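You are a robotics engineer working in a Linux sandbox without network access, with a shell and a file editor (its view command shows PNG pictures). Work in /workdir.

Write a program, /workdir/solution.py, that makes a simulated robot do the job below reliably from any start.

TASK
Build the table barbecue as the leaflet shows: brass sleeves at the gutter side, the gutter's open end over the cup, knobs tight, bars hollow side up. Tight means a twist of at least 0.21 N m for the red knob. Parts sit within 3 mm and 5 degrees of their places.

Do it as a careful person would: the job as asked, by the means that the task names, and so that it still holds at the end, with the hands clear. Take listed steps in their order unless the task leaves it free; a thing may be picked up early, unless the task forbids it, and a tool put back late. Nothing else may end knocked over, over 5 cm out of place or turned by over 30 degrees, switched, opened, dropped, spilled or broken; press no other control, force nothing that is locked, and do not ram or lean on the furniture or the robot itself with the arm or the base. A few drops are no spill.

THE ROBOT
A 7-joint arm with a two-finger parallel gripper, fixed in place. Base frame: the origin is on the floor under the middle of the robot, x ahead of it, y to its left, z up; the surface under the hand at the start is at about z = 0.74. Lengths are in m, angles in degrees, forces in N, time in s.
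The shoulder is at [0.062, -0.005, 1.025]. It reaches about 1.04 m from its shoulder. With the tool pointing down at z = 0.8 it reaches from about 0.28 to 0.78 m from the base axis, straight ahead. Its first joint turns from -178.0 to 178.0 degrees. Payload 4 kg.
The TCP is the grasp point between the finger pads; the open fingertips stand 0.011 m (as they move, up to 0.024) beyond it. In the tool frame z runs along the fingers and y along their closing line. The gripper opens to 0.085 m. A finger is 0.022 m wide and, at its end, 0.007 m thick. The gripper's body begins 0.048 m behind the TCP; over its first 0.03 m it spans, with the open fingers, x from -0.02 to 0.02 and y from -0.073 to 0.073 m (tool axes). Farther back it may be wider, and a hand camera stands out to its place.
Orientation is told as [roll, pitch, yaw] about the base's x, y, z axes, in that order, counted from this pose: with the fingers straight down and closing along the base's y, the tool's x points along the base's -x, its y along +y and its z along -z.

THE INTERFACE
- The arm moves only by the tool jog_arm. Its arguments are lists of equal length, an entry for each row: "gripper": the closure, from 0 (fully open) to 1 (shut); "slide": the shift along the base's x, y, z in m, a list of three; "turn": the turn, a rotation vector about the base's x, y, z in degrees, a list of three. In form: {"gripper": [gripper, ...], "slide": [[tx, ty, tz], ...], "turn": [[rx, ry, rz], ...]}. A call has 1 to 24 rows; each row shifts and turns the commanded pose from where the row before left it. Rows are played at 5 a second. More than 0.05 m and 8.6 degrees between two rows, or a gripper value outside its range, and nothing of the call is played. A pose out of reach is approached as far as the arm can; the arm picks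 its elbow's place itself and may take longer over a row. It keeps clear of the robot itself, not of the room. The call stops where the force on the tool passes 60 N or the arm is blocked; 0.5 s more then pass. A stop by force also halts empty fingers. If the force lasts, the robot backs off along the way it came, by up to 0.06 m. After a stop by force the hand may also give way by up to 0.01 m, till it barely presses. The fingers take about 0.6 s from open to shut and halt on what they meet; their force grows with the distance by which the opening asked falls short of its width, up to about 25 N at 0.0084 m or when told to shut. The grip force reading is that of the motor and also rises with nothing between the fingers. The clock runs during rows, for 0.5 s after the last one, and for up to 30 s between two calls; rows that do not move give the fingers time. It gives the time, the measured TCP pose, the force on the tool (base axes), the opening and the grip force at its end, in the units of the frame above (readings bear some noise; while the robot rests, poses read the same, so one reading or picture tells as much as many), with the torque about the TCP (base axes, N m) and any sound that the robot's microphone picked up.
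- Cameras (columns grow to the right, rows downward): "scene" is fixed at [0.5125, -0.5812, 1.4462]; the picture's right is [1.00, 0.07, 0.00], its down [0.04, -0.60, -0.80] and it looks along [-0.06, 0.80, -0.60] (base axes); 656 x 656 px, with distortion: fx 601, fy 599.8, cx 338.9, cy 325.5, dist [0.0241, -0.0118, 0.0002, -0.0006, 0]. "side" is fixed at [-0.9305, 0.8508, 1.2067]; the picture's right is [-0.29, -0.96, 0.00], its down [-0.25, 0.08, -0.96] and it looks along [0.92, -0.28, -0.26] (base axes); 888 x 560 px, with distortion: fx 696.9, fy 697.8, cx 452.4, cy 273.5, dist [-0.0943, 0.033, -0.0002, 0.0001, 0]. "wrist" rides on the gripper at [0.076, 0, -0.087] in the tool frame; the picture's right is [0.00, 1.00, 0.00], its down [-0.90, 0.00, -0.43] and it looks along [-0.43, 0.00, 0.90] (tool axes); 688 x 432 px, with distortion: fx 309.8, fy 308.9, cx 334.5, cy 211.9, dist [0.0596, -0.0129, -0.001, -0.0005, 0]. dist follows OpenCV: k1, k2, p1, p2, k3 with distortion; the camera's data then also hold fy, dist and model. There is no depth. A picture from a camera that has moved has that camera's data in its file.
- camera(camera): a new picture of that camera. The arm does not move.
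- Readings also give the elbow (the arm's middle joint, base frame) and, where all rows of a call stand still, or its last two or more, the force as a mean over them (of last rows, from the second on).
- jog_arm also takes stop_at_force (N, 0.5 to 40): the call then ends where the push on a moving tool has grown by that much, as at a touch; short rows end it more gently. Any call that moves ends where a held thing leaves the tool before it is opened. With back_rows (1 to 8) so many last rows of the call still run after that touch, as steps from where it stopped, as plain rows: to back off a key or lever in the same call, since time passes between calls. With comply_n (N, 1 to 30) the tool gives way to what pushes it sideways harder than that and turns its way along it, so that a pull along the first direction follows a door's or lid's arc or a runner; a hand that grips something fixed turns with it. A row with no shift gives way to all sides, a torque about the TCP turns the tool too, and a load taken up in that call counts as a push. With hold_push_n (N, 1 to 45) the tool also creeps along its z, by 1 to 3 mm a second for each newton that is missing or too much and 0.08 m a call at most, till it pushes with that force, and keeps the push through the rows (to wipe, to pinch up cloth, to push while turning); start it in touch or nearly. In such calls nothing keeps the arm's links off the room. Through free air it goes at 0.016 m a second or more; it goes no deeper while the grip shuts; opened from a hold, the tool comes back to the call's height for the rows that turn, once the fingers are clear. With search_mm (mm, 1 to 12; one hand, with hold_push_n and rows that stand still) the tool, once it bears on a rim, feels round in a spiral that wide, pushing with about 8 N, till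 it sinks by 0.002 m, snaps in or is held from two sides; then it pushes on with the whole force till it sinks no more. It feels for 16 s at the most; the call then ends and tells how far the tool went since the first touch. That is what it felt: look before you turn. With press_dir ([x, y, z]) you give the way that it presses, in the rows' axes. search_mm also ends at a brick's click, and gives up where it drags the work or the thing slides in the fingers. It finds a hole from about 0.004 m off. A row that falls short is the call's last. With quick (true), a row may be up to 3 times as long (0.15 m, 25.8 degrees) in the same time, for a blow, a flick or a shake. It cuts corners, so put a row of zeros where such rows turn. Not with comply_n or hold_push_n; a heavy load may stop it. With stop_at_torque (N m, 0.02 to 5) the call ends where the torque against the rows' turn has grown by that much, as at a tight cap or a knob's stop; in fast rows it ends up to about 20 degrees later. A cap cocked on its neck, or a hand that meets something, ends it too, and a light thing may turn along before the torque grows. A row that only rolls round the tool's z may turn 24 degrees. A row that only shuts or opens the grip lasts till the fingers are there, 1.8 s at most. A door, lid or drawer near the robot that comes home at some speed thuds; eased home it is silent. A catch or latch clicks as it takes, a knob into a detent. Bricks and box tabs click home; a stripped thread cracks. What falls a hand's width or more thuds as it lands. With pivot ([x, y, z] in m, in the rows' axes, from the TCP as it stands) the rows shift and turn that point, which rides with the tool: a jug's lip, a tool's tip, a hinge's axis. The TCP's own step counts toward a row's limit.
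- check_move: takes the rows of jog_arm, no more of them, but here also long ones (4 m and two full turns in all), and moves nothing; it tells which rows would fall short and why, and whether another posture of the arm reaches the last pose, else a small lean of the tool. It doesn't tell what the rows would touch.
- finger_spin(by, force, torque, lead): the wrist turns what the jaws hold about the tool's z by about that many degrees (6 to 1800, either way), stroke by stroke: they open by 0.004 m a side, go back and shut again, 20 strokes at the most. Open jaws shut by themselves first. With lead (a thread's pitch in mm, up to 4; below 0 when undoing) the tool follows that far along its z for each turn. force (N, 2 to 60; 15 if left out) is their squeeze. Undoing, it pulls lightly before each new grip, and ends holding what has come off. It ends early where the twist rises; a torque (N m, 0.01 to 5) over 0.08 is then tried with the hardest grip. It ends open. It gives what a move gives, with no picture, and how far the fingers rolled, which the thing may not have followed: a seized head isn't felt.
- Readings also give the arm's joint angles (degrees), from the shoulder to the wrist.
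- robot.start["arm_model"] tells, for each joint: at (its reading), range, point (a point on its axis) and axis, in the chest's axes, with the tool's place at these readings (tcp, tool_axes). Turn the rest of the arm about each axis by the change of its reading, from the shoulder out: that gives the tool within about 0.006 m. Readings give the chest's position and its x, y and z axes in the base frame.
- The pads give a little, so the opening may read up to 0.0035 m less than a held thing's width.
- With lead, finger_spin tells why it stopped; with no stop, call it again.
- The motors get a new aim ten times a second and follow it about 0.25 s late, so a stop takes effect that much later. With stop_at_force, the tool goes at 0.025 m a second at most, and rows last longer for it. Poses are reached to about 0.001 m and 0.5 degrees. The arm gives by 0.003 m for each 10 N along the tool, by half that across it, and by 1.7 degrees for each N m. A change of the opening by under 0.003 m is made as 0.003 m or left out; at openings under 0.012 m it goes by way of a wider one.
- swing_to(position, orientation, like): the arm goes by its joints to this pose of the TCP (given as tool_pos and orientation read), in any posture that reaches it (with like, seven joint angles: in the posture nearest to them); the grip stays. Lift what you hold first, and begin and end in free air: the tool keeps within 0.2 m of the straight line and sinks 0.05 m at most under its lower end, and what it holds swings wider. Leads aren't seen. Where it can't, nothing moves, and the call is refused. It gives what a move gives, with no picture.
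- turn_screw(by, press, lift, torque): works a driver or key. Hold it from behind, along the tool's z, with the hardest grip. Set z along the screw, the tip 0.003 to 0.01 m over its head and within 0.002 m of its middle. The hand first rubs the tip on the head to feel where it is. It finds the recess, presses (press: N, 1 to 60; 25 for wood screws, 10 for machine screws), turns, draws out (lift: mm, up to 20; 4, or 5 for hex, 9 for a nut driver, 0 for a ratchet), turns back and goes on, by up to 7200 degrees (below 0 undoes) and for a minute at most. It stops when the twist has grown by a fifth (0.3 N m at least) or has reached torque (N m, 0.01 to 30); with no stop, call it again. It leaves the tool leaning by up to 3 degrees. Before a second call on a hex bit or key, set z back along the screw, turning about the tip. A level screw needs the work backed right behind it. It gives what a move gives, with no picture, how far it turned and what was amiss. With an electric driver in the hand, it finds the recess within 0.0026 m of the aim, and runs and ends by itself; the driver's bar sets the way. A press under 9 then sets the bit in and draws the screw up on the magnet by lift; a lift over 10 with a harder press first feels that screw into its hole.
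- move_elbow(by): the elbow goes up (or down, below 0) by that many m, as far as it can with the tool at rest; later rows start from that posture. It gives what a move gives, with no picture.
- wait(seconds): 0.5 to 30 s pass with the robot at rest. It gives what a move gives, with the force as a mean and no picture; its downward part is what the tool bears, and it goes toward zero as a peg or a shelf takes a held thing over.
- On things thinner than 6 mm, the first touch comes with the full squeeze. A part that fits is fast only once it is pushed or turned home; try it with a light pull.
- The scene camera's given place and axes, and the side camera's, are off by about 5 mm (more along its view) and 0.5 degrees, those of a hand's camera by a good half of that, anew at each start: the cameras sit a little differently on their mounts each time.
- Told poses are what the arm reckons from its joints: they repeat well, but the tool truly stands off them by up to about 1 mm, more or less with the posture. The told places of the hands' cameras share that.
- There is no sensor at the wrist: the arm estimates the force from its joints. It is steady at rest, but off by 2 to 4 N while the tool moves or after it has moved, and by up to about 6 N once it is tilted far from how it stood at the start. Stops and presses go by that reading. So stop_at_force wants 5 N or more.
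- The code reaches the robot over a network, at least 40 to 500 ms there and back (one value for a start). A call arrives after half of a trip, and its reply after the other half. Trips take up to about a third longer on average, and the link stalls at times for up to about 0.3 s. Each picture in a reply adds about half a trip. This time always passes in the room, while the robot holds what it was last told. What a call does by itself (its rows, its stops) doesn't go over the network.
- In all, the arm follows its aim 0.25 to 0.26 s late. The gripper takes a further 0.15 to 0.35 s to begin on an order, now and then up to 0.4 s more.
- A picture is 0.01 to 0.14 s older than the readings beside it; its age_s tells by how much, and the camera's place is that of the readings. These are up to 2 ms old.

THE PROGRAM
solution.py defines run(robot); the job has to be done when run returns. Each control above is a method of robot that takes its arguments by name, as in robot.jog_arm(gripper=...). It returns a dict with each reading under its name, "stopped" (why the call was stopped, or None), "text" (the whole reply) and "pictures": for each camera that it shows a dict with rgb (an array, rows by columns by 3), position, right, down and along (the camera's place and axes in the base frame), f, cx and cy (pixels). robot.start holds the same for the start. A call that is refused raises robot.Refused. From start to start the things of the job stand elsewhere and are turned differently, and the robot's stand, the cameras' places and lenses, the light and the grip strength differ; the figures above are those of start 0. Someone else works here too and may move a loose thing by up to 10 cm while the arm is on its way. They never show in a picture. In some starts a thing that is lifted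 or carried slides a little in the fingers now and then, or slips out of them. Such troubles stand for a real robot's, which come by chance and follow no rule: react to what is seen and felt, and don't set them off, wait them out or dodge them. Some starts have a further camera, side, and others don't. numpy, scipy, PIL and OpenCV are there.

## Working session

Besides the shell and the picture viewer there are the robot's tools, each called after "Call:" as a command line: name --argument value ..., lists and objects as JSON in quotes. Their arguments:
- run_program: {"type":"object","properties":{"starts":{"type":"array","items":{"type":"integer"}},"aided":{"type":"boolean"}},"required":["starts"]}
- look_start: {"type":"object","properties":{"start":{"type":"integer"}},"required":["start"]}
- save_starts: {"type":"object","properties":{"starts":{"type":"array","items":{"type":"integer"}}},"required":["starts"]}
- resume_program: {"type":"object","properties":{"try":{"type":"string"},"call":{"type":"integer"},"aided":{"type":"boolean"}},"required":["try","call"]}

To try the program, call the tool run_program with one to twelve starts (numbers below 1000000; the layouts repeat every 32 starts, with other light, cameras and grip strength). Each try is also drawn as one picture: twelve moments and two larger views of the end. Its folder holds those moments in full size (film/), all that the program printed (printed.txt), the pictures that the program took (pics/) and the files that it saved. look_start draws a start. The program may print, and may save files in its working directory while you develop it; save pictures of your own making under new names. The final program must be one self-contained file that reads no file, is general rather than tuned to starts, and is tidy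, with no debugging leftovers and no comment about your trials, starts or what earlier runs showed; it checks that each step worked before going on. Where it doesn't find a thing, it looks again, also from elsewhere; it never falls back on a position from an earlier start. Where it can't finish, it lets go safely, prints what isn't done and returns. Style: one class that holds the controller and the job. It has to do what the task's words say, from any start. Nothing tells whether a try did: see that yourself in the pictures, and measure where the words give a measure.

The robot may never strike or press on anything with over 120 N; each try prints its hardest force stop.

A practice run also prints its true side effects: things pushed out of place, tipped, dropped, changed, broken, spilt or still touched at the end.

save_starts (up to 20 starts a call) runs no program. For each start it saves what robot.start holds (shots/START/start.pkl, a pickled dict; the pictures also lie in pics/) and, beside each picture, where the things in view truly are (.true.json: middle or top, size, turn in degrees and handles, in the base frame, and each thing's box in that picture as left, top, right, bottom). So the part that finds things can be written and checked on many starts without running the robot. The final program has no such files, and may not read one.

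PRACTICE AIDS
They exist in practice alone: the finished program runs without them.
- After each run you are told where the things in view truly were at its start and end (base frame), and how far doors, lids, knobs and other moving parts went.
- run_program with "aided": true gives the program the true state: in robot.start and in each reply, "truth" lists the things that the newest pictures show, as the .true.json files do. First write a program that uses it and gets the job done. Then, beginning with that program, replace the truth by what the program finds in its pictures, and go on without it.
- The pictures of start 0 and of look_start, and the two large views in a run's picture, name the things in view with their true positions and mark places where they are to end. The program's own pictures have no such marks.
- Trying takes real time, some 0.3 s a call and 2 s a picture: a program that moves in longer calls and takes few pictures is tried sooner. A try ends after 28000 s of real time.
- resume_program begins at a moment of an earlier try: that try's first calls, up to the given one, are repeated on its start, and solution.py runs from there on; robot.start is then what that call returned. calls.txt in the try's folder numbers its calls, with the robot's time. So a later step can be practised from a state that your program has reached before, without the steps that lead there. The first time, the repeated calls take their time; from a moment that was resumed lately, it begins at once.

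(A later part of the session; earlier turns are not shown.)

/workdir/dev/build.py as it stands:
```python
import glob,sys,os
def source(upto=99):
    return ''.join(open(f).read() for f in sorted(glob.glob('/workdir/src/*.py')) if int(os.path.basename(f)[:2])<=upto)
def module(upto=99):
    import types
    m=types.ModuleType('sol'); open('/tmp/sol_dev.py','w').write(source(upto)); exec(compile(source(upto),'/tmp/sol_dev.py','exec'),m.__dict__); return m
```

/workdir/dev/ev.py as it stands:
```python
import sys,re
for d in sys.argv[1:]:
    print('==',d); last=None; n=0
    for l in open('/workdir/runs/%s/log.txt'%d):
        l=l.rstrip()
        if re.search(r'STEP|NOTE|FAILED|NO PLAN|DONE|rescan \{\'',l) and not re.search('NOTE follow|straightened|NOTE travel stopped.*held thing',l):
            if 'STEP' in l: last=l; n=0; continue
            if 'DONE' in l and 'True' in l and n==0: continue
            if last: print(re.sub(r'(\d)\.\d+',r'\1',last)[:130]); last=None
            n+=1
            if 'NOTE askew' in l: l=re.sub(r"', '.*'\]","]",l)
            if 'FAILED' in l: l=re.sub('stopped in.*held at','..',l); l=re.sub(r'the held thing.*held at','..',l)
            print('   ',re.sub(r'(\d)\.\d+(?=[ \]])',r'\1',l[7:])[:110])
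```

Call:
run_program --starts '[160,162,163,165,168,170,173,176,179,183,186,189]' --aided true

```text
start 160: the program ran to its end; ended at 391 s after 226 calls; force stops 0; side effects: none; picture: runs/046_start160/film.png
truly, at the start (base frame, m): firebrick middle [0.531, 0.184, 0.751], turned 42.0 degrees; firebrick middle [0.628, 0.124, 0.751], turned 54.0 degrees; fat cup middle [0.767, 0.257, 0.757], turned 20.0 degrees; fat gutter middle [0.304, 0.382, 0.75], turned -45.0 degrees; notched rail middle [0.773, 0.02, 0.748], turned -125.0 degrees; short brass sleeve middle [0.165, 0.404, 0.751], turned 41.0 degrees; short brass sleeve middle [0.267, 0.338, 0.751], turned 5.0 degrees; notched rail middle [0.716, 0.076, 0.748], turned 42.0 degrees; long black sleeve middle [0.288, 0.25, 0.756], turned -8.0 degrees; long black sleeve middle [0.447, 0.29, 0.756], turned -81.0 degrees; grill bar middle [0.216, 0.524, 0.751], turned -45.0 degrees; grill bar middle [0.198, 0.569, 0.751], turned -46.0 degrees; grill bar middle [0.167, 0.61, 0.751], turned -48.0 degrees; grill bar middle [0.119, 0.638, 0.751], turned -43.0 degrees; grill bar middle [0.103, 0.719, 0.751], turned -53.0 degrees; grill bar middle [0.041, 0.784, 0.751], turned 134.0 degrees
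truly, at the end (base frame, m): firebrick middle [0.531, 0.184, 0.751], turned 42.0 degrees; firebrick middle [0.628, 0.124, 0.751], turned 54.0 degrees; fat cup middle [0.767, 0.257, 0.757], turned 20.0 degrees; fat gutter middle [0.304, 0.382, 0.75], turned -45.0 degrees; notched rail middle [0.773, 0.02, 0.748], turned -125.0 degrees; short brass sleeve middle [0.342, 0.534, 0.801], turned -47.0 degrees; short brass sleeve middle [0.322, 0.564, 0.751], turned -27.0 degrees; notched rail middle [0.716, 0.076, 0.748], turned 42.0 degrees; long black sleeve middle [0.288, 0.25, 0.756], turned -8.0 degrees; long black sleeve middle [0.447, 0.29, 0.756], turned -81.0 degrees; grill bar middle [0.216, 0.524, 0.751], turned -45.0 degrees; grill bar middle [0.198, 0.569, 0.751], turned -46.0 degrees; grill bar middle [0.167, 0.61, 0.751], turned -48.0 degrees; grill bar middle [0.119, 0.638, 0.751], turned -43.0 degrees; grill bar middle [0.103, 0.719, 0.751], turned -53.0 degrees; grill bar middle [0.041, 0.784, 0.751], turned 134.0 degrees

start 162: the program ran to its end; ended at 600 s after 299 calls; force stops 0; side effects: none; picture: runs/046_start162/film.png
truly, at the start (base frame, m): firebrick middle [0.53, 0.213, 0.751], turned 46.0 degrees; firebrick middle [0.617, 0.166, 0.751], turned 46.0 degrees; fat cup middle [0.794, 0.337, 0.757], turned 167.0 degrees; fat gutter middle [0.354, 0.371, 0.75], turned -39.0 degrees; notched rail middle [0.739, 0.157, 0.748], turned 44.0 degrees; short brass sleeve middle [0.186, 0.479, 0.751], turned 5.0 degrees; short brass sleeve middle [0.247, 0.339, 0.751], turned -63.0 degrees; notched rail middle [0.791, 0.061, 0.748], turned 57.0 degrees; long black sleeve middle [0.351, 0.286, 0.756], turned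 -29.0 degrees; long black sleeve middle [0.463, 0.236, 0.756], turned -73.0 degrees; grill bar middle [0.307, 0.602, 0.751], turned -48.0 degrees; grill bar middle [0.203, 0.581, 0.751], turned -41.0 degrees; grill bar middle [0.158, 0.603, 0.751], turned -44.0 degrees; grill bar middle [0.122, 0.639, 0.751], turned -46.0 degrees; grill bar middle [0.111, 0.714, 0.751], turned -55.0 degrees; grill bar middle [0.016, 0.764, 0.751], turned 116.0 degrees
truly, at the end (base frame, m): firebrick middle [0.53, 0.213, 0.751], turned 46.0 degrees; firebrick middle [0.617, 0.166, 0.751], turned 46.0 degrees; fat cup middle [0.794, 0.337, 0.757], turned 167.0 degrees; fat gutter middle [0.354, 0.371, 0.75], turned -39.0 degrees; notched rail middle [0.739, 0.157, 0.748], turned 44.0 degrees; short brass sleeve middle [0.344, 0.534, 0.801], turned 113.0 degrees; short brass sleeve middle [0.247, 0.339, 0.751], turned -63.0 degrees; notched rail middle [0.791, 0.061, 0.748], turned 57.0 degrees; long black sleeve middle [0.351, 0.286, 0.756], turned -29.0 degrees; long black sleeve middle [0.463, 0.236, 0.756], turned -73.0 degrees; grill bar middle [0.307, 0.602, 0.751], turned -48.0 degrees; grill bar middle [0.202, 0.582, 0.751], turned -40.0 degrees; grill bar middle [0.158, 0.603, 0.751], turned -44.0 degrees; grill bar middle [0.122, 0.639, 0.751], turned -46.0 degrees; grill bar middle [0.111, 0.714, 0.751], turned -55.0 degrees; grill bar middle [0.016, 0.764, 0.751], turned 116.0 degrees

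start 163: the program ran to its end; ended at 397 s after 261 calls; force stops 0; side effects: none; picture: runs/046_start163/film.png
truly, at the start (base frame, m): firebrick middle [0.664, 0.191, 0.751], turned 43.0 degrees; firebrick middle [0.733, 0.122, 0.751], turned 43.0 degrees; fat cup middle [0.843, 0.285, 0.757], turned 83.0 degrees; fat gutter middle [0.479, 0.315, 0.75], turned -48.0 degrees; notched rail middle [0.788, 0.091, 0.748], turned 45.0 degrees; short brass sleeve middle [0.306, 0.389, 0.751], turned 162.0 degrees; short brass sleeve middle [0.382, 0.272, 0.751], turned 153.0 degrees; notched rail middle [0.957, 0.15, 0.748], turned 47.0 degrees; long black sleeve middle [0.405, 0.319, 0.756], turned -24.0 degrees; long black sleeve middle [0.528, 0.156, 0.756], turned -59.0 degrees; grill bar middle [0.318, 0.493, 0.751], turned -45.0 degrees; grill bar middle [0.3, 0.539, 0.751], turned -47.0 degrees; grill bar middle [0.26, 0.568, 0.751], turned -45.0 degrees; grill bar middle [0.228, 0.603, 0.751], turned -46.0 degrees; grill bar middle [0.182, 0.634, 0.751], turned -39.0 degrees; grill bar middle [0.121, 0.691, 0.751], turned -57.0 degrees
truly, at the end (base frame, m): firebrick middle [0.664, 0.191, 0.751], turned 43.0 degrees; firebrick middle [0.733, 0.122, 0.751], turned 43.0 degrees; fat cup middle [0.843, 0.285, 0.757], turned 83.0 degrees; fat gutter middle [0.479, 0.315, 0.75], turned -48.0 degrees; notched rail middle [0.788, 0.091, 0.748], turned 45.0 degrees; short brass sleeve middle [0.306, 0.389, 0.751], turned 162.0 degrees; short brass sleeve middle [0.384, 0.27, 0.751], turned 156.0 degrees; notched rail middle [0.957, 0.15, 0.748], turned 47.0 degrees; long black sleeve middle [0.561, 0.611, 0.806], turned 59.0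 degrees; long black sleeve middle [0.528, 0.156, 0.756], turned -59.0 degrees; grill bar middle [0.318, 0.493, 0.751], turned -45.0 degrees; grill bar middle [0.3, 0.539, 0.751], turned -47.0 degrees; grill bar middle [0.26, 0.568, 0.751], turned -45.0 degrees; grill bar middle [0.228, 0.603, 0.751], turned -46.0 degrees; grill bar middle [0.182, 0.634, 0.751], turned -39.0 degrees; grill bar middle [0.121, 0.691, 0.751], turned -57.0 degrees

start 165: the program ran to its end; ended at 337 s after 208 calls; force stops 0; side effects: none; picture: runs/046_start165/film.png
truly, at the start (base frame, m): firebrick middle [0.418, 0.153, 0.751], turned 47.0 degrees; firebrick middle [0.499, 0.124, 0.751], turned 46.0 degrees; fat cup middle [0.641, 0.245, 0.757], turned -24.0 degrees; fat gutter middle [0.254, 0.307, 0.75], turned -38.0 degrees; notched rail middle [0.605, 0.13, 0.748], turned -138.0 degrees; short brass sleeve middle [0.153, 0.436, 0.751], turned -55.0 degrees; short brass sleeve middle [0.165, 0.312, 0.751], turned 49.0 degrees; notched rail middle [0.73, 0.12, 0.748], turned -132.0 degrees; long black sleeve middle [0.234, 0.214, 0.756], turned 112.0 degrees; long black sleeve middle [0.311, 0.141, 0.756], turned -100.0 degrees; grill bar middle [0.122, 0.497, 0.751], turned -44.0 degrees; grill bar middle [0.092, 0.535, 0.751], turned -42.0 degrees; grill bar middle [0.045, 0.565, 0.751], turned -44.0 degrees; grill bar middle [0.016, 0.603, 0.751], turned -46.0 degrees; grill bar middle [-0.038, 0.646, 0.751], turned -48.0 degrees; grill bar middle [-0.089, 0.759, 0.751], turned -42.0 degrees
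truly, at the end (base frame, m): firebrick middle [0.418, 0.153, 0.751], turned 47.0 degrees; firebrick middle [0.499, 0.124, 0.751], turned 46.0 degrees; fat cup middle [0.641, 0.245, 0.757], turned -24.0 degrees; fat gutter middle [0.254, 0.307, 0.75], turned -38.0 degrees; notched rail middle [0.605, 0.13, 0.748], turned -138.0 degrees; short brass sleeve middle [0.153, 0.436, 0.751], turned -55.0 degrees; short brass sleeve middle [0.165, 0.312, 0.751], turned 49.0 degrees; notched rail middle [0.73, 0.12, 0.748], turned -132.0 degrees; long black sleeve middle [0.35, 0.611, 0.806], turned -40.0 degrees; long black sleeve middle [0.311, 0.141, 0.756], turned -100.0 degrees; grill bar middle [0.122, 0.497, 0.751], turned -44.0 degrees; grill bar middle [0.092, 0.535, 0.751], turned -42.0 degrees; grill bar middle [0.045, 0.565, 0.751], turned -44.0 degrees; grill bar middle [0.016, 0.603, 0.751], turned -46.0 degrees; grill bar middle [-0.038, 0.646, 0.751], turned -48.0 degrees; grill bar middle [-0.089, 0.759, 0.751], turned -42.0 degrees

start 168: the program ran to its end; ended at 352 s after 203 calls; force stops 0; side effects: none; picture: runs/046_start168/film.png
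truly, at the start (base frame, m): firebrick middle [0.541, 0.272, 0.751], turned 44.0 degrees; firebrick middle [0.613, 0.213, 0.751], turned 46.0 degrees; fat cup middle [0.631, 0.397, 0.757], turned -148.0 degrees; fat gutter middle [0.355, 0.422, 0.75], turned -41.0 degrees; notched rail middle [0.669, 0.175, 0.748], turned 45.0 degrees; short brass sleeve middle [0.208, 0.506, 0.751], turned 179.0 degrees; short brass sleeve middle [0.252, 0.556, 0.751], turned -27.0 degrees; notched rail middle [0.784, 0.189, 0.748], turned -137.0 degrees; long black sleeve middle [0.345, 0.355, 0.756], turned -33.0 degrees; long black sleeve middle [0.455, 0.3, 0.756], turned 20.0 degrees; grill bar middle [0.25, 0.625, 0.751], turned -46.0 degrees; grill bar middle [0.218, 0.666, 0.751], turned -42.0 degrees; grill bar middle [0.158, 0.674, 0.751], turned -44.0 degrees; grill bar middle [0.122, 0.709, 0.751], turned -46.0 degrees; grill bar middle [0.101, 0.753, 0.751], turned -43.0 degrees; grill bar middle [0.06, 0.817, 0.751], turned -58.0 degrees
truly, at the end (base frame, m): firebrick middle [0.541, 0.272, 0.751], turned 44.0 degrees; firebrick middle [0.613, 0.213, 0.751], turned 46.0 degrees; fat cup middle [0.631, 0.397, 0.757], turned -148.0 degrees; fat gutter middle [0.355, 0.422, 0.75], turned -41.0 degrees; notched rail middle [0.669, 0.175, 0.748], turned 45.0 degrees; short brass sleeve middle [0.208, 0.506, 0.751], turned 179.0 degrees; short brass sleeve middle [0.252, 0.556, 0.751], turned -27.0 degrees; notched rail middle [0.784, 0.189, 0.748], turned -137.0 degrees; long black sleeve middle [0.385, 0.752, 0.756], turned -14.0 degrees; long black sleeve middle [0.455, 0.717, 0.806], turned -11.0 degrees; grill bar middle [0.25, 0.625, 0.751], turned -46.0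 degrees; grill bar middle [0.218, 0.666, 0.751], turned -42.0 degrees; grill bar middle [0.158, 0.674, 0.751], turned -44.0 degrees; grill bar middle [0.122, 0.709, 0.751], turned -46.0 degrees; grill bar middle [0.101, 0.753, 0.751], turned -43.0 degrees; grill bar middle [0.06, 0.817, 0.751], turned -58.0 degrees

start 170: the program ran to its end; ended at 552 s after 293 calls; force stops 0; side effects: none; picture: runs/046_start170/film.png
truly, at the start (base frame, m): firebrick middle [0.576, 0.171, 0.751], turned 38.0 degrees; firebrick middle [0.622, 0.088, 0.751], turned 46.0 degrees; fat cup middle [0.817, 0.269, 0.757], turned -115.0 degrees; fat gutter middle [0.374, 0.349, 0.75], turned -47.0 degrees; notched rail middle [0.718, 0.091, 0.748], turned 45.0 degrees; short brass sleeve middle [0.217, 0.372, 0.751], turned -114.0 degrees; short brass sleeve middle [0.297, 0.293, 0.751], turned -53.0 degrees; notched rail middle [0.845, 0.052, 0.748], turned -159.0 degrees; long black sleeve middle [0.385, 0.238, 0.756], turned -17.0 degrees; long black sleeve middle [0.477, 0.205, 0.756], turned -140.0 degrees; grill bar middle [0.302, 0.534, 0.751], turned -44.0 degrees; grill bar middle [0.244, 0.541, 0.751], turned -45.0 degrees; grill bar middle [0.198, 0.569, 0.751], turned -49.0 degrees; grill bar middle [0.167, 0.611, 0.751], turned -46.0 degrees; grill bar middle [0.127, 0.683, 0.751], turned -55.0 degrees; grill bar middle [0.128, 0.781, 0.751], turned -46.0 degrees
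truly, at the end (base frame, m): firebrick middle [0.576, 0.171, 0.751], turned 38.0 degrees; firebrick middle [0.622, 0.088, 0.751], turned 46.0 degrees; fat cup middle [0.817, 0.269, 0.757], turned -115.0 degrees; fat gutter middle [0.374, 0.349, 0.75], turned -47.0 degrees; notched rail middle [0.718, 0.091, 0.748], turned 45.0 degrees; short brass sleeve middle [0.217, 0.372, 0.751], turned -114.0 degrees; short brass sleeve middle [0.297, 0.293, 0.751], turned -53.0 degrees; notched rail middle [0.845, 0.052, 0.748], turned -159.0 degrees; long black sleeve middle [0.035, 0.567, 0.756], turned -95.0 degrees; long black sleeve middle [0.491, 0.612, 0.806], turned -172.0 degrees; grill bar middle [0.302, 0.534, 0.751], turned -44.0 degrees; grill bar middle [0.244, 0.541, 0.751], turned -45.0 degrees; grill bar middle [0.198, 0.569, 0.751], turned -49.0 degrees; grill bar middle [0.167, 0.611, 0.751], turned -46.0 degrees; grill bar middle [0.127, 0.683, 0.751], turned -55.0 degrees; grill bar middle [0.128, 0.781, 0.751], turned -46.0 degrees

start 173: the program ran to its end; ended at 801 s after 489 calls; force stops 0; side effects: none; picture: runs/046_start173/film.png
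truly, at the start (base frame, m): firebrick middle [0.612, 0.131, 0.751], turned 44.0 degrees; firebrick middle [0.667, 0.057, 0.751], turned 50.0 degrees; fat cup middle [0.878, 0.391, 0.757], turned 39.0 degrees; fat gutter middle [0.405, 0.329, 0.75], turned -48.0 degrees; notched rail middle [0.776, 0.076, 0.748], turned 44.0 degrees; short brass sleeve middle [0.274, 0.363, 0.751], turned 138.0 degrees; short brass sleeve middle [0.379, 0.259, 0.751], turned 91.0 degrees; notched rail middle [0.842, 0.0, 0.748], turned 35.0 degrees; long black sleeve middle [0.534, 0.142, 0.756], turned -82.0 degrees; long black sleeve middle [0.483, 0.093, 0.756], turned -165.0 degrees; grill bar middle [0.299, 0.462, 0.751], turned -44.0 degrees; grill bar middle [0.305, 0.536, 0.751], turned -49.0 degrees; grill bar middle [0.238, 0.548, 0.751], turned -47.0 degrees; grill bar middle [0.193, 0.568, 0.751], turned -46.0 degrees; grill bar middle [0.159, 0.648, 0.751], turned -39.0 degrees; grill bar middle [0.112, 0.753, 0.751], turned -49.0 degrees
truly, at the end (base frame, m): firebrick middle [0.612, 0.131, 0.751], turned 44.0 degrees; firebrick middle [0.667, 0.057, 0.751], turned 50.0 degrees; fat cup middle [0.878, 0.391, 0.757], turned 39.0 degrees; fat gutter middle [0.405, 0.33, 0.75], turned -48.0 degrees; notched rail middle [0.776, 0.076, 0.748], turned 44.0 degrees; short brass sleeve middle [0.385, 0.493, 0.751], turned -155.0 degrees; short brass sleeve middle [0.414, 0.463, 0.801], turned 174.0 degrees; notched rail middle [0.842, 0.0, 0.748], turned 35.0 degrees; long black sleeve middle [0.534, 0.142, 0.756], turned -82.0 degrees; long black sleeve middle [0.483, 0.093, 0.756], turned -165.0 degrees; grill bar middle [0.299, 0.462, 0.751], turned -44.0 degrees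; grill bar middle [0.305, 0.536, 0.751], turned -49.0 degrees; grill bar middle [0.238, 0.548, 0.751], turned -47.0 degrees; grill bar middle [0.193, 0.568, 0.751], turned -46.0 degrees; grill bar middle [0.159, 0.648, 0.751], turned -39.0 degrees; grill bar middle [0.112, 0.753, 0.751], turned -49.0 degrees

start 176: the program ran to its end; ended at 625 s after 304 calls; force stops 0; side effects: none; picture: runs/046_start176/film.png
truly, at the start (base frame, m): firebrick middle [0.598, 0.241, 0.751], turned 45.0 degrees; firebrick middle [0.645, 0.17, 0.751], turned 44.0 degrees; fat cup middle [0.762, 0.328, 0.757], turned 72.0 degrees; fat gutter middle [0.406, 0.394, 0.75], turned -43.0 degrees; notched rail middle [0.753, 0.16, 0.748], turned 54.0 degrees; short brass sleeve middle [0.295, 0.502, 0.751], turned -90.0 degrees; short brass sleeve middle [0.245, 0.474, 0.751], turned -66.0 degrees; notched rail middle [0.842, 0.138, 0.748], turned -135.0 degrees; long black sleeve middle [0.395, 0.337, 0.756], turned -49.0 degrees; long black sleeve middle [0.472, 0.241, 0.756], turned -60.0 degrees; grill bar middle [0.276, 0.587, 0.751], turned -43.0 degrees; grill bar middle [0.232, 0.611, 0.751], turned -44.0 degrees; grill bar middle [0.193, 0.639, 0.751], turned -44.0 degrees; grill bar middle [0.148, 0.663, 0.751], turned -46.0 degrees; grill bar middle [0.107, 0.692, 0.751], turned -43.0 degrees; grill bar middle [0.07, 0.757, 0.751], turned -40.0 degrees
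truly, at the end (base frame, m): firebrick middle [0.598, 0.241, 0.751], turned 45.0 degrees; firebrick middle [0.645, 0.17, 0.751], turned 44.0 degrees; fat cup middle [0.762, 0.328, 0.757], turned 72.0 degrees; fat gutter middle [0.406, 0.394, 0.75], turned -43.0 degrees; notched rail middle [0.753, 0.16, 0.748], turned 54.0 degrees; short brass sleeve middle [0.295, 0.502, 0.751], turned -90.0 degrees; short brass sleeve middle [0.245, 0.474, 0.751], turned -66.0 degrees; notched rail middle [0.842, 0.138, 0.748], turned -135.0 degrees; long black sleeve middle [0.491, 0.682, 0.806], turned -67.0 degrees; long black sleeve middle [0.472, 0.241, 0.756], turned -60.0 degrees; grill bar middle [0.276, 0.587, 0.751], turned -43.0 degrees; grill bar middle [0.232, 0.611, 0.751], turned -44.0 degrees; grill bar middle [0.193, 0.639, 0.751], turned -44.0 degrees; grill bar middle [0.148, 0.663, 0.751], turned -46.0 degrees; grill bar middle [0.107, 0.692, 0.751], turned -43.0 degrees; grill bar middle [0.07, 0.757, 0.751], turned -40.0 degrees

start 179: the program ran to its end; ended at 429 s after 260 calls; force stops 0; side effects: none; picture: runs/046_start179/film.png
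truly, at the start (base frame, m): firebrick middle [0.491, 0.223, 0.751], turned 41.0 degrees; firebrick middle [0.562, 0.169, 0.751], turned 47.0 degrees; fat cup middle [0.681, 0.264, 0.757], turned -41.0 degrees; fat gutter middle [0.34, 0.387, 0.75], turned -47.0 degrees; notched rail middle [0.679, 0.172, 0.748], turned 45.0 degrees; short brass sleeve middle [0.147, 0.43, 0.751], turned -46.0 degrees; short brass sleeve middle [0.266, 0.387, 0.751], turned 14.0 degrees; notched rail middle [0.709, 0.055, 0.748], turned -154.0 degrees; long black sleeve middle [0.298, 0.296, 0.756], turned -63.0 degrees; long black sleeve middle [0.374, 0.272, 0.756], turned -52.0 degrees; grill bar middle [0.183, 0.555, 0.751], turned -44.0 degrees; grill bar middle [0.198, 0.63, 0.751], turned -45.0 degrees; grill bar middle [0.123, 0.643, 0.751], turned -46.0 degrees; grill bar middle [0.086, 0.665, 0.751], turned -46.0 degrees; grill bar middle [0.051, 0.7, 0.751], turned -47.0 degrees; grill bar middle [-0.02, 0.783, 0.751], turned -25.0 degrees
truly, at the end (base frame, m): firebrick middle [0.491, 0.223, 0.751], turned 41.0 degrees; firebrick middle [0.562, 0.169, 0.751], turned 47.0 degrees; fat cup middle [0.681, 0.264, 0.757], turned -41.0 degrees; fat gutter middle [0.34, 0.387, 0.75], turned -47.0 degrees; notched rail middle [0.679, 0.172, 0.748], turned 45.0 degrees; short brass sleeve middle [0.147, 0.43, 0.751], turned -46.0 degrees; short brass sleeve middle [0.308, 0.569, 0.801], turned 95.0 degrees; notched rail middle [0.709, 0.055, 0.748], turned -154.0 degrees; long black sleeve middle [0.298, 0.296, 0.756], turned -63.0 degrees; long black sleeve middle [0.374, 0.272, 0.756], turned -52.0 degrees; grill bar middle [0.183, 0.555, 0.751], turned -44.0 degrees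; grill bar middle [0.198, 0.63, 0.751], turned -45.0 degrees; grill bar middle [0.123, 0.643, 0.751], turned -46.0 degrees; grill bar middle [0.086, 0.665, 0.751], turned -46.0 degrees; grill bar middle [0.051, 0.7, 0.751], turned -47.0 degrees; grill bar middle [-0.02, 0.783, 0.751], turned -25.0 degrees

start 183: the program ran to its end; ended at 456 s after 229 calls; force stops 0; side effects: none; picture: runs/046_start183/film.png
truly, at the start (base frame, m): firebrick middle [0.541, 0.06, 0.751], turned 44.0 degrees; firebrick middle [0.787, -0.115, 0.751], turned 48.0 degrees; fat cup middle [0.63, 0.05, 0.757], turned -123.0 degrees; fat gutter middle [0.354, 0.221, 0.75], turned -37.0 degrees; notched rail middle [0.69, 0.005, 0.748], turned 49.0 degrees; short brass sleeve middle [0.187, 0.282, 0.751], turned -53.0 degrees; short brass sleeve middle [0.26, 0.215, 0.751], turned -50.0 degrees; notched rail middle [0.742, -0.053, 0.748], turned 44.0 degrees; long black sleeve middle [0.334, 0.109, 0.756], turned -27.0 degrees; long black sleeve middle [0.436, 0.056, 0.756], turned -118.0 degrees; grill bar middle [0.265, 0.421, 0.751], turned -47.0 degrees; grill bar middle [0.199, 0.438, 0.751], turned -44.0 degrees; grill bar middle [0.15, 0.464, 0.751], turned -45.0 degrees; grill bar middle [0.128, 0.508, 0.751], turned -42.0 degrees; grill bar middle [0.087, 0.532, 0.751], turned -44.0 degrees; grill bar middle [0.024, 0.571, 0.751], turned -55.0 degrees
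truly, at the end (base frame, m): firebrick middle [0.541, 0.06, 0.751], turned 44.0 degrees; firebrick middle [0.787, -0.115, 0.751], turned 48.0 degrees; fat cup middle [0.63, 0.05, 0.757], turned -123.0 degrees; fat gutter middle [0.354, 0.221, 0.75], turned -37.0 degrees; notched rail middle [0.69, 0.005, 0.748], turned 49.0 degrees; short brass sleeve middle [0.31, 0.427, 0.751], turned 22.0 degrees; short brass sleeve middle [0.343, 0.392, 0.801], turned 72.0 degrees; notched rail middle [0.742, -0.053, 0.748], turned 44.0 degrees; long black sleeve middle [0.334, 0.109, 0.756], turned -27.0 degrees; long black sleeve middle [0.436, 0.056, 0.756], turned -118.0 degrees; grill bar middle [0.265, 0.421, 0.751], turned -47.0 degrees; grill bar middle [0.199, 0.438, 0.751], turned -44.0 degrees; grill bar middle [0.15, 0.464, 0.751], turned -45.0 degrees; grill bar middle [0.128, 0.508, 0.751], turned -42.0 degrees; grill bar middle [0.087, 0.532, 0.751], turned -44.0 degrees; grill bar middle [0.024, 0.571, 0.751], turned -55.0 degrees

start 186: the program ran to its end; ended at 845 s after 362 calls; force stops 0; side effects: none; picture: runs/046_start186/film.png
truly, at the start (base frame, m): firebrick middle [0.606, 0.2, 0.751], turned 44.0 degrees; firebrick middle [0.683, 0.148, 0.751], turned 46.0 degrees; fat cup middle [0.749, 0.355, 0.757], turned 81.0 degrees; fat gutter middle [0.428, 0.379, 0.75], turned -42.0 degrees; notched rail middle [0.758, 0.099, 0.748], turned 43.0 degrees; short brass sleeve middle [0.276, 0.413, 0.751], turned -123.0 degrees; short brass sleeve middle [0.362, 0.359, 0.751], turned -31.0 degrees; notched rail middle [0.891, 0.098, 0.748], turned 35.0 degrees; long black sleeve middle [0.539, 0.222, 0.756], turned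 -25.0 degrees; long black sleeve middle [0.515, 0.189, 0.756], turned -44.0 degrees; grill bar middle [0.295, 0.522, 0.751], turned -43.0 degrees; grill bar middle [0.279, 0.579, 0.751], turned -47.0 degrees; grill bar middle [0.287, 0.67, 0.751], turned -46.0 degrees; grill bar middle [0.197, 0.647, 0.751], turned -43.0 degrees; grill bar middle [0.144, 0.672, 0.751], turned -44.0 degrees; grill bar middle [0.126, 0.753, 0.751], turned -44.0 degrees
truly, at the end (base frame, m): firebrick middle [0.606, 0.2, 0.751], turned 44.0 degrees; firebrick middle [0.683, 0.148, 0.751], turned 46.0 degrees; fat cup middle [0.749, 0.355, 0.757], turned 81.0 degrees; fat gutter middle [0.428, 0.379, 0.75], turned -42.0 degrees; notched rail middle [0.758, 0.099, 0.748], turned 43.0 degrees; short brass sleeve middle [0.276, 0.413, 0.751], turned -123.0 degrees; short brass sleeve middle [0.362, 0.359, 0.751], turned -31.0 degrees; notched rail middle [0.891, 0.098, 0.748], turned 35.0 degrees; long black sleeve middle [0.493, 0.664, 0.75], turned 17.0 degrees; long black sleeve middle [0.527, 0.647, 0.806], turned 46.0 degrees; grill bar middle [0.295, 0.522, 0.751], turned -43.0 degrees; grill bar middle [0.279, 0.579, 0.751], turned -47.0 degrees; grill bar middle [0.287, 0.67, 0.751], turned -46.0 degrees; grill bar middle [0.197, 0.647, 0.751], turned -43.0 degrees; grill bar middle [0.144, 0.672, 0.751], turned -44.0 degrees; grill bar middle [0.126, 0.753, 0.751], turned -44.0 degrees

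start 189: the program ran to its end; ended at 466 s after 263 calls; force stops 0; side effects: none; picture: runs/046_start189/film.png
truly, at the start (base frame, m): firebrick middle [0.474, 0.208, 0.751], turned 46.0 degrees; firebrick middle [0.521, 0.142, 0.751], turned 45.0 degrees; fat cup middle [0.678, 0.244, 0.757], turned -149.0 degrees; fat gutter middle [0.274, 0.376, 0.75], turned 135.0 degrees; notched rail middle [0.723, 0.2, 0.748], turned -139.0 degrees; short brass sleeve middle [0.15, 0.432, 0.751], turned -27.0 degrees; short brass sleeve middle [0.223, 0.354, 0.751], turned -13.0 degrees; notched rail middle [0.767, 0.082, 0.748], turned 37.0 degrees; long black sleeve middle [0.255, 0.254, 0.756], turned -151.0 degrees; long black sleeve middle [0.348, 0.184, 0.756], turned -67.0 degrees; grill bar middle [0.14, 0.527, 0.751], turned -45.0 degrees; grill bar middle [0.122, 0.568, 0.751], turned -46.0 degrees; grill bar middle [0.073, 0.588, 0.751], turned -42.0 degrees; grill bar middle [0.085, 0.677, 0.751], turned -43.0 degrees; grill bar middle [0.006, 0.668, 0.751], turned -42.0 degrees; grill bar middle [-0.062, 0.721, 0.751], turned -24.0 degrees
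truly, at the end (base frame, m): firebrick middle [0.474, 0.208, 0.751], turned 46.0 degrees; firebrick middle [0.521, 0.142, 0.751], turned 45.0 degrees; fat cup middle [0.678, 0.244, 0.757], turned -149.0 degrees; fat gutter middle [0.274, 0.376, 0.75], turned 135.0 degrees; notched rail middle [0.723, 0.2, 0.748], turned -139.0 degrees; short brass sleeve middle [0.15, 0.432, 0.751], turned -27.0 degrees; short brass sleeve middle [0.223, 0.354, 0.751], turned -13.0 degrees; notched rail middle [0.767, 0.082, 0.748], turned 37.0 degrees; long black sleeve middle [0.385, 0.647, 0.806], turned 82.0 degrees; long black sleeve middle [0.348, 0.184, 0.756], turned -67.0 degrees; grill bar middle [0.14, 0.527, 0.751], turned -45.0 degrees; grill bar middle [0.122, 0.568, 0.751], turned -46.0 degrees; grill bar middle [0.073, 0.588, 0.751], turned -42.0 degrees; grill bar middle [0.085, 0.677, 0.751], turned -43.0 degrees; grill bar middle [0.006, 0.668, 0.751], turned -42.0 degrees; grill bar middle [-0.062, 0.721, 0.751], turned -24.0 degrees
```

```bash
cd /workdir; python dev/ev.py $(cd runs; ls -d 046*) | grep -v "NOTE travel the held\|NOTE drop within\|NOTE truth \[\]\|push width" | sed 's/pitch.*from/../' | cut -c1-120 | uniq
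```

```text
== 046_start160
  39 STEP brass sleeve [-135 -80 50 | 0 0 105] .. [-50 -273 -0 | -0 0 0]
    FAILED 28 .. [-134 -78 117 | 0 -0 105]
    NOTE truth [[-173, -78, 11, 0]]
 152 STEP knob [-135 80 98 | 0 0 163] .. [-99 -266 0 | 0 0 -0]
    FAILED 34 .. [-168 79 132 | -0 0 162]
 260 STEP knob [-135 -80 88 | 0 0 -162] .. [38 -262 -0 | 0 0 -0]
    FAILED 35 .. [-188 -80 116 | 0 -0 -164]
 297 STEP knob [-135 -80 88 | 0 0 -162] .. [147 -285 -0 | 0 0 0]
    FAILED 36 None held at None
== 046_start162
  39 STEP brass sleeve [-135 -80 50 | 0 0 105] .. [-207 -229 0 | 0 0 0]
    FAILED 27 .. [-152 -80 118 | 0 -0 106]
    NOTE truth [[-237, -80, 10, 90]]
  97 STEP brass sleeve [-184 -204 10 | -25 90 0] .. [-226 -78 10 | 173 90 0]
    FAILED 85 None held at None
    NOTE truth [[-237, -80, 10, 90]]
 170 STEP brass sleeve [-175 -200 0 | 0 0 55] .. [-184 -204 10 | -25 90 0]
    NOTE swing refused it found no way there; nothing moved
 264 STEP knob [-135 80 98 | 0 0 163] .. [-146 -265 -0 | -0 0 0]
    FAILED 35 .. [-135 78 132 | -0 -0 163]
 385 STEP knob [-135 -80 88 | 0 0 -162] .. [-9 -300 0 | -0 0 -0]
    FAILED 35 .. [-169 -80 118 | 0 0 -164]
    rescan {'knob': 1}
    NOTE found leaning [-235 -82 24 | 180 11 -8]
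== 046_start163
  37 STEP black sleeve [-135 80 50 | 0 0 90] .. [-38 -238 0 | -0 0 0]
    FAILED 27 .. [-210 32 52 | -0 0 78]
    NOTE truth [[-213, 22, 16, 0]]
 139 STEP knob [-135 80 98 | 0 0 145] .. [-104 -241 0 | 0 0 -0]
    FAILED 35 .. [-213 57 91 | -0 0 125]
 231 STEP knob [-135 -80 88 | 0 0 -173] .. [44 -277 0 | 0 -0 -0]
    FAILED 16 .. [-89 -225 43 | 0 0 141]
== 046_start165
  41 STEP black sleeve [-135 80 50 | 0 0 120] .. [64 -282 0 | -0 0 -0]
    FAILED 27 .. [-211 47 73 | -0 0 135]
    NOTE truth [[-212, -7, 16, 0]]
 152 STEP knob [-135 80 98 | 0 0 -160] .. [236 34 0 | -0 0 -0]
    FAILED 35 .. [-213 53 55 | 0 0 -170]
 249 STEP knob [-135 -80 88 | 0 0 -154] .. [-145 -283 0 | -0 0 0]
    FAILED 35 .. [-212 -112 43 | 0 0 151]
    NOTE found askew [-214 -161 17 | 2 2 136]
== 046_start168
  42 STEP black sleeve [-135 80 50 | 0 0 90] .. [43 -255 -0 | -0 -0 -0]
    FAILED 28 .. [-206 81 116 | -0 -0 86]
    NOTE truth [[-210, 52, 16, 0]]
 150 STEP knob [-135 80 98 | 0 0 146] .. [-98 -261 -0 | 0 0 0]
    FAILED 34 .. [-153 79 127 | -0 -0 146]
 243 STEP knob [-135 -80 88 | 0 0 -160] .. [175 -267 0 | 0 -0 0]
    FAILED 34 .. [-136 -79 118 | -0 -0 -160]
== 046_start170
  43 STEP black sleeve [-135 80 50 | 0 0 90] .. [54 -259 0 | 0 -0 -0]
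    FAILED 27 .. [-208 48 65 | -0 0 76]
    NOTE truth [[-292, 3, 10, 90]]
 220 STEP black sleeve [-135 80 50 | 0 0 90] .. [142 -217 0 | -0 -0 -0]
    FAILED 8 .. [70 -209 35 | -0 0 117]
    NOTE truth [[111, -213, 16, 0]]
 317 STEP knob [-135 80 98 | 0 0 159] .. [-94 -270 0 | -0 0 -0]
    FAILED 34 .. [-134 77 131 | 0 -0 160]
 428 STEP knob [-135 -80 88 | 0 0 -167] .. [138 -263 0 | 0 0 0]
    FAILED 35 .. [-151 -80 118 | 0 -0 -169]
== 046_start173
  39 STEP brass sleeve [-135 -80 50 | 0 0 105] .. [-162 -249 0 | -0 0 -0]
    FAILED 27 .. [-134 -78 117 | -0 -0 105]
    NOTE truth [[-179, -78, 11, 0]]
 150 STEP knob [-135 80 98 | 0 0 156] .. [-72 -241 -0 | 0 0 -0]
    FAILED 34 .. [-214 52 59 | -0 -0 155]
 251 STEP knob [-150 -225 0 | 0 0 147] .. [-164 -228 13 | -12 90 0]
    FAILED 36 None held at None
 314 STEP knob [-150 -225 0 | 0 0 147] .. [-164 -224 13 | 2 90 0]
    FAILED 36 None held at None
 392 STEP knob [-150 -225 0 | 0 0 147] .. [-139 -223 13 | 5 90 0]
    FAILED 36 None held at None
 559 STEP knob [-135 -80 88 | 0 0 -172] .. [50 -255 0 | 0 -0 -0]
    FAILED 34 .. [-136 -80 117 | -0 -0 -172]
 649 STEP knob [-164 -228 13 | -12 90 0] .. [-150 -225 21 | 180 0 42]
    NOTE swing refused it found no way there; nothing moved
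== 046_start176
  77 STEP black sleeve [-135 80 50 | 0 0 90] .. [40 -232 -0 | -0 0 -0]
    FAILED 27 .. [-210 64 90 | -0 0 96]
    NOTE truth [[-210, 16, 16, 0]]
 178 STEP knob [-135 80 98 | 0 0 152] .. [-32 -242 -0 | 0 0 -0]
    FAILED 35 .. [-219 22 76 | 0 0 148]
 282 STEP knob [-135 -80 88 | 0 0 -164] .. [-110 -263 0 | 0 0 0]
    FAILED 34 .. [-212 -123 44 | 0 0 172]
    rescan {'knob': 1}
    NOTE found leaning [-208 -174 23 | 0 50 -177]
 484 STEP knob [-100 -250 0 | 0 0 152] .. [-86 -245 13 | 162 90 0]
    FAILED 35 None held at None
== 046_start179
  38 STEP brass sleeve [-135 -80 50 | 0 0 105] .. [-33 -238 0 | -0 -0 0]
    FAILED 28 .. [-136 -79 119 | 0 -0 105]
    NOTE truth [[-178, -123, 10, 90]]
 240 STEP knob [-135 80 98 | 0 0 167] .. [227 30 0 | 0 0 -0]
    FAILED 34 .. [-218 21 59 | -0 -0 160]
 337 STEP knob [-135 -80 88 | 0 0 -157] .. [-101 -282 0 | -0 0 -0]
    FAILED 35 .. [-187 -80 116 | -0 -0 -163]
    NOTE found askew [-214 -100 17 | -0 1 45]
== 046_start183
  48 STEP brass sleeve [-135 -80 50 | 0 0 105] .. [-167 -268 -0 | 0 0 0]
    FAILED 27 .. [-135 -79 118 | 0 -0 105]
    NOTE truth [[-183, -79, 11, 0]]
 156 STEP knob [-135 80 98 | 0 0 -173] .. [269 75 -0 | -0 0 0]
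    FAILED 35 .. [-134 78 131 | -0 0 -172]
 273 STEP knob [-135 -80 88 | 0 0 -170] .. [-119 -280 -0 | -0 0 0]
    FAILED 34 .. [-183 -78 116 | 0 -0 157]
    NOTE found askew [-183 -79 22 | 2 -0 44]
    rescan {'brass sleeve': 1}
== 046_start186
  38 STEP black sleeve [-135 80 50 | 0 0 90] .. [174 -211 0 | -0 -0 0]
    FAILED 28 .. [-152 80 128 | -0 0 90]
    NOTE truth [[-170, 68, 10, 90]]
 168 STEP knob [-135 80 98 | 0 0 149] .. [-99 -263 0 | 0 -0 -0]
    FAILED 34 .. [-216 54 76 | 0 0 145]
 224 STEP knob [-100 -250 0 | 0 0 26] .. [-222 -19 13 | 150 90 0]
    FAILED 35 None held at None
 250 STEP knob [-100 -250 0 | 0 0 26] .. [-222 -19 13 | 150 90 0]
    FAILED 36 None held at None
 340 STEP knob [-100 -250 0 | 0 0 26] .. [-114 -249 13 | 3 90 0]
    FAILED 36 None held at None
    rescan {'gutter': 1}
 397 STEP knob [-135 80 98 | 0 0 149] .. [-101 -249 0 | 0 0 0]
    FAILED 85 None held at None
    rescan {'knob': 1}
 489 STEP knob [-135 80 98 | 0 0 149] .. [-101 -249 -0 | -0 0 -0]
    FAILED 85 None held at None
 541 STEP knob [-135 80 98 | 0 0 149] .. [-101 -249 -0 | -0 0 -0]
    FAILED 85 None held at None
 593 STEP knob [-135 80 98 | 0 0 149] .. [-100 -249 -0 | 0 0 0]
    FAILED 85 None held at None
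    rescan {'knob': 1}
 714 STEP knob [-100 -250 0 | 0 0 26] .. [-114 -274 13 | 2 90 0]
    FAILED 36 None held at None
 740 STEP knob [-135 80 98 | 0 0 149] .. [-100 -273 -0 | -0 0 0]
    FAILED 36 None held at None
    rescan {'knob': 1}
    DONE 10 False [21. 41. -3. 64.  3. 43. -2.]
== 046_start189
  40 STEP black sleeve [-135 80 50 | 0 0 105] .. [50 -291 0 | 0 0 -0]
    FAILED 28 .. [-206 81 116 | 0 0 113]
    NOTE truth [[-215, 33, 16, 0]]
 149 STEP knob [-135 80 98 | 0 0 168] .. [230 40 -0 | -0 -0 0]
    FAILED 34 .. [-135 79 128 | 0 -0 168]
 267 STEP knob [-135 -80 88 | 0 0 -156] .. [4 -281 0 | 0 -0 -0]
    FAILED 15 .. [-211 -162 44 | 0 -0 128]
 352 STEP knob [-100 -250 0 | 0 0 57] .. [-87 -243 13 | 152 90 0]
    NOTE swing refused it found no way there; nothing moved
```

```bash
cd /workdir; ls; wc -l src/*.py; ls runs | tail -20; cat dev/final.py
```

```text
__pycache__
dev
pics
runs
shots
solution.py
src
src_v16
src_v18
src_v19
src_v22
src_v23
src_v30
src_v31
src_v42
src_v45
start0
v
   128 src/00_head.py
   136 src/10_shapes.py
    61 src/15_models.py
   168 src/20_camera.py
   222 src/30_find.py
   255 src/40_arm.py
   239 src/50_survey.py
   342 src/60_plan.py
   252 src/70_handle.py
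    91 src/80_knobs.py
   125 src/90_job.py
  2019 total
042_start120
044_start109
045_start130
045_start135
045_start141
045_start146
045_start151
045_start156
046_start160
046_start162
046_start163
046_start165
046_start168
046_start170
046_start173
046_start176
046_start179
046_start183
046_start186
046_start189
import sys,re,ast; sys.path.insert(0,'/workdir/dev')
import build
def final():
    L=[l for l in build.source(98).split('\n') if not l.rstrip().endswith('# dev')]
    s='\n'.join(l.rstrip() for l in L)
    head,body=s.split('class Barbecue')
    body=re.sub(r'\n{3,}','\n\n',body)
    return head+'class Barbecue'+body.rstrip()+'\n\n\ndef run(robot):\n    Barbecue(robot).run()\n'
s=final(); t=ast.parse(s)
for f in ast.walk(t):
    if isinstance(f,ast.FunctionDef):
        if len(re.findall(r'\b%s\b'%f.name,s))<2 and f.name!='__init__': print('unused def',f.name)
        st={n.id for n in ast.walk(f) if isinstance(n,ast.Name) and isinstance(n.ctx,ast.Store)}|{a.arg for a in f.args.args}
        ld={n.id for n in ast.walk(f) if isinstance(n,ast.Name) and isinstance(n.ctx,ast.Load)}
        if st-ld-{'_'}: print('unused in',f.name,st-ld)
for n in t.body:
    if isinstance(n,ast.Assign):
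        for x in ast.walk(n.targets[0]):
            if isinstance(x,ast.Name) and len(re.findall(r'\b%s\b'%x.id,s))<2: print('unused const',x.id)
st={n.attr for n in ast.walk(t) if isinstance(n,ast.Attribute) and isinstance(n.ctx,ast.Store)}|{k.arg for n in ast.walk(t) if isinstance(n,ast.Call) and getattr(n.func,'id','')=='Obj' for k in n.keywords}
ld={n.attr for n in ast.walk(t) if isinstance(n,ast.Attribute) and isinstance(n.ctx,ast.Load)}
print('unused attrs',st-ld)
long=[(i+1,l) for i,l in enumerate(s.split('\n')) if len(l)>120]
print(len(s.split('\n')),'lines',len(long),'long')
if '-l' in sys.argv:
    for i,l in long: print(l)
open('/workdir/solution.py' if '-w' in sys.argv else '/tmp/final.py','w').write(s)
```

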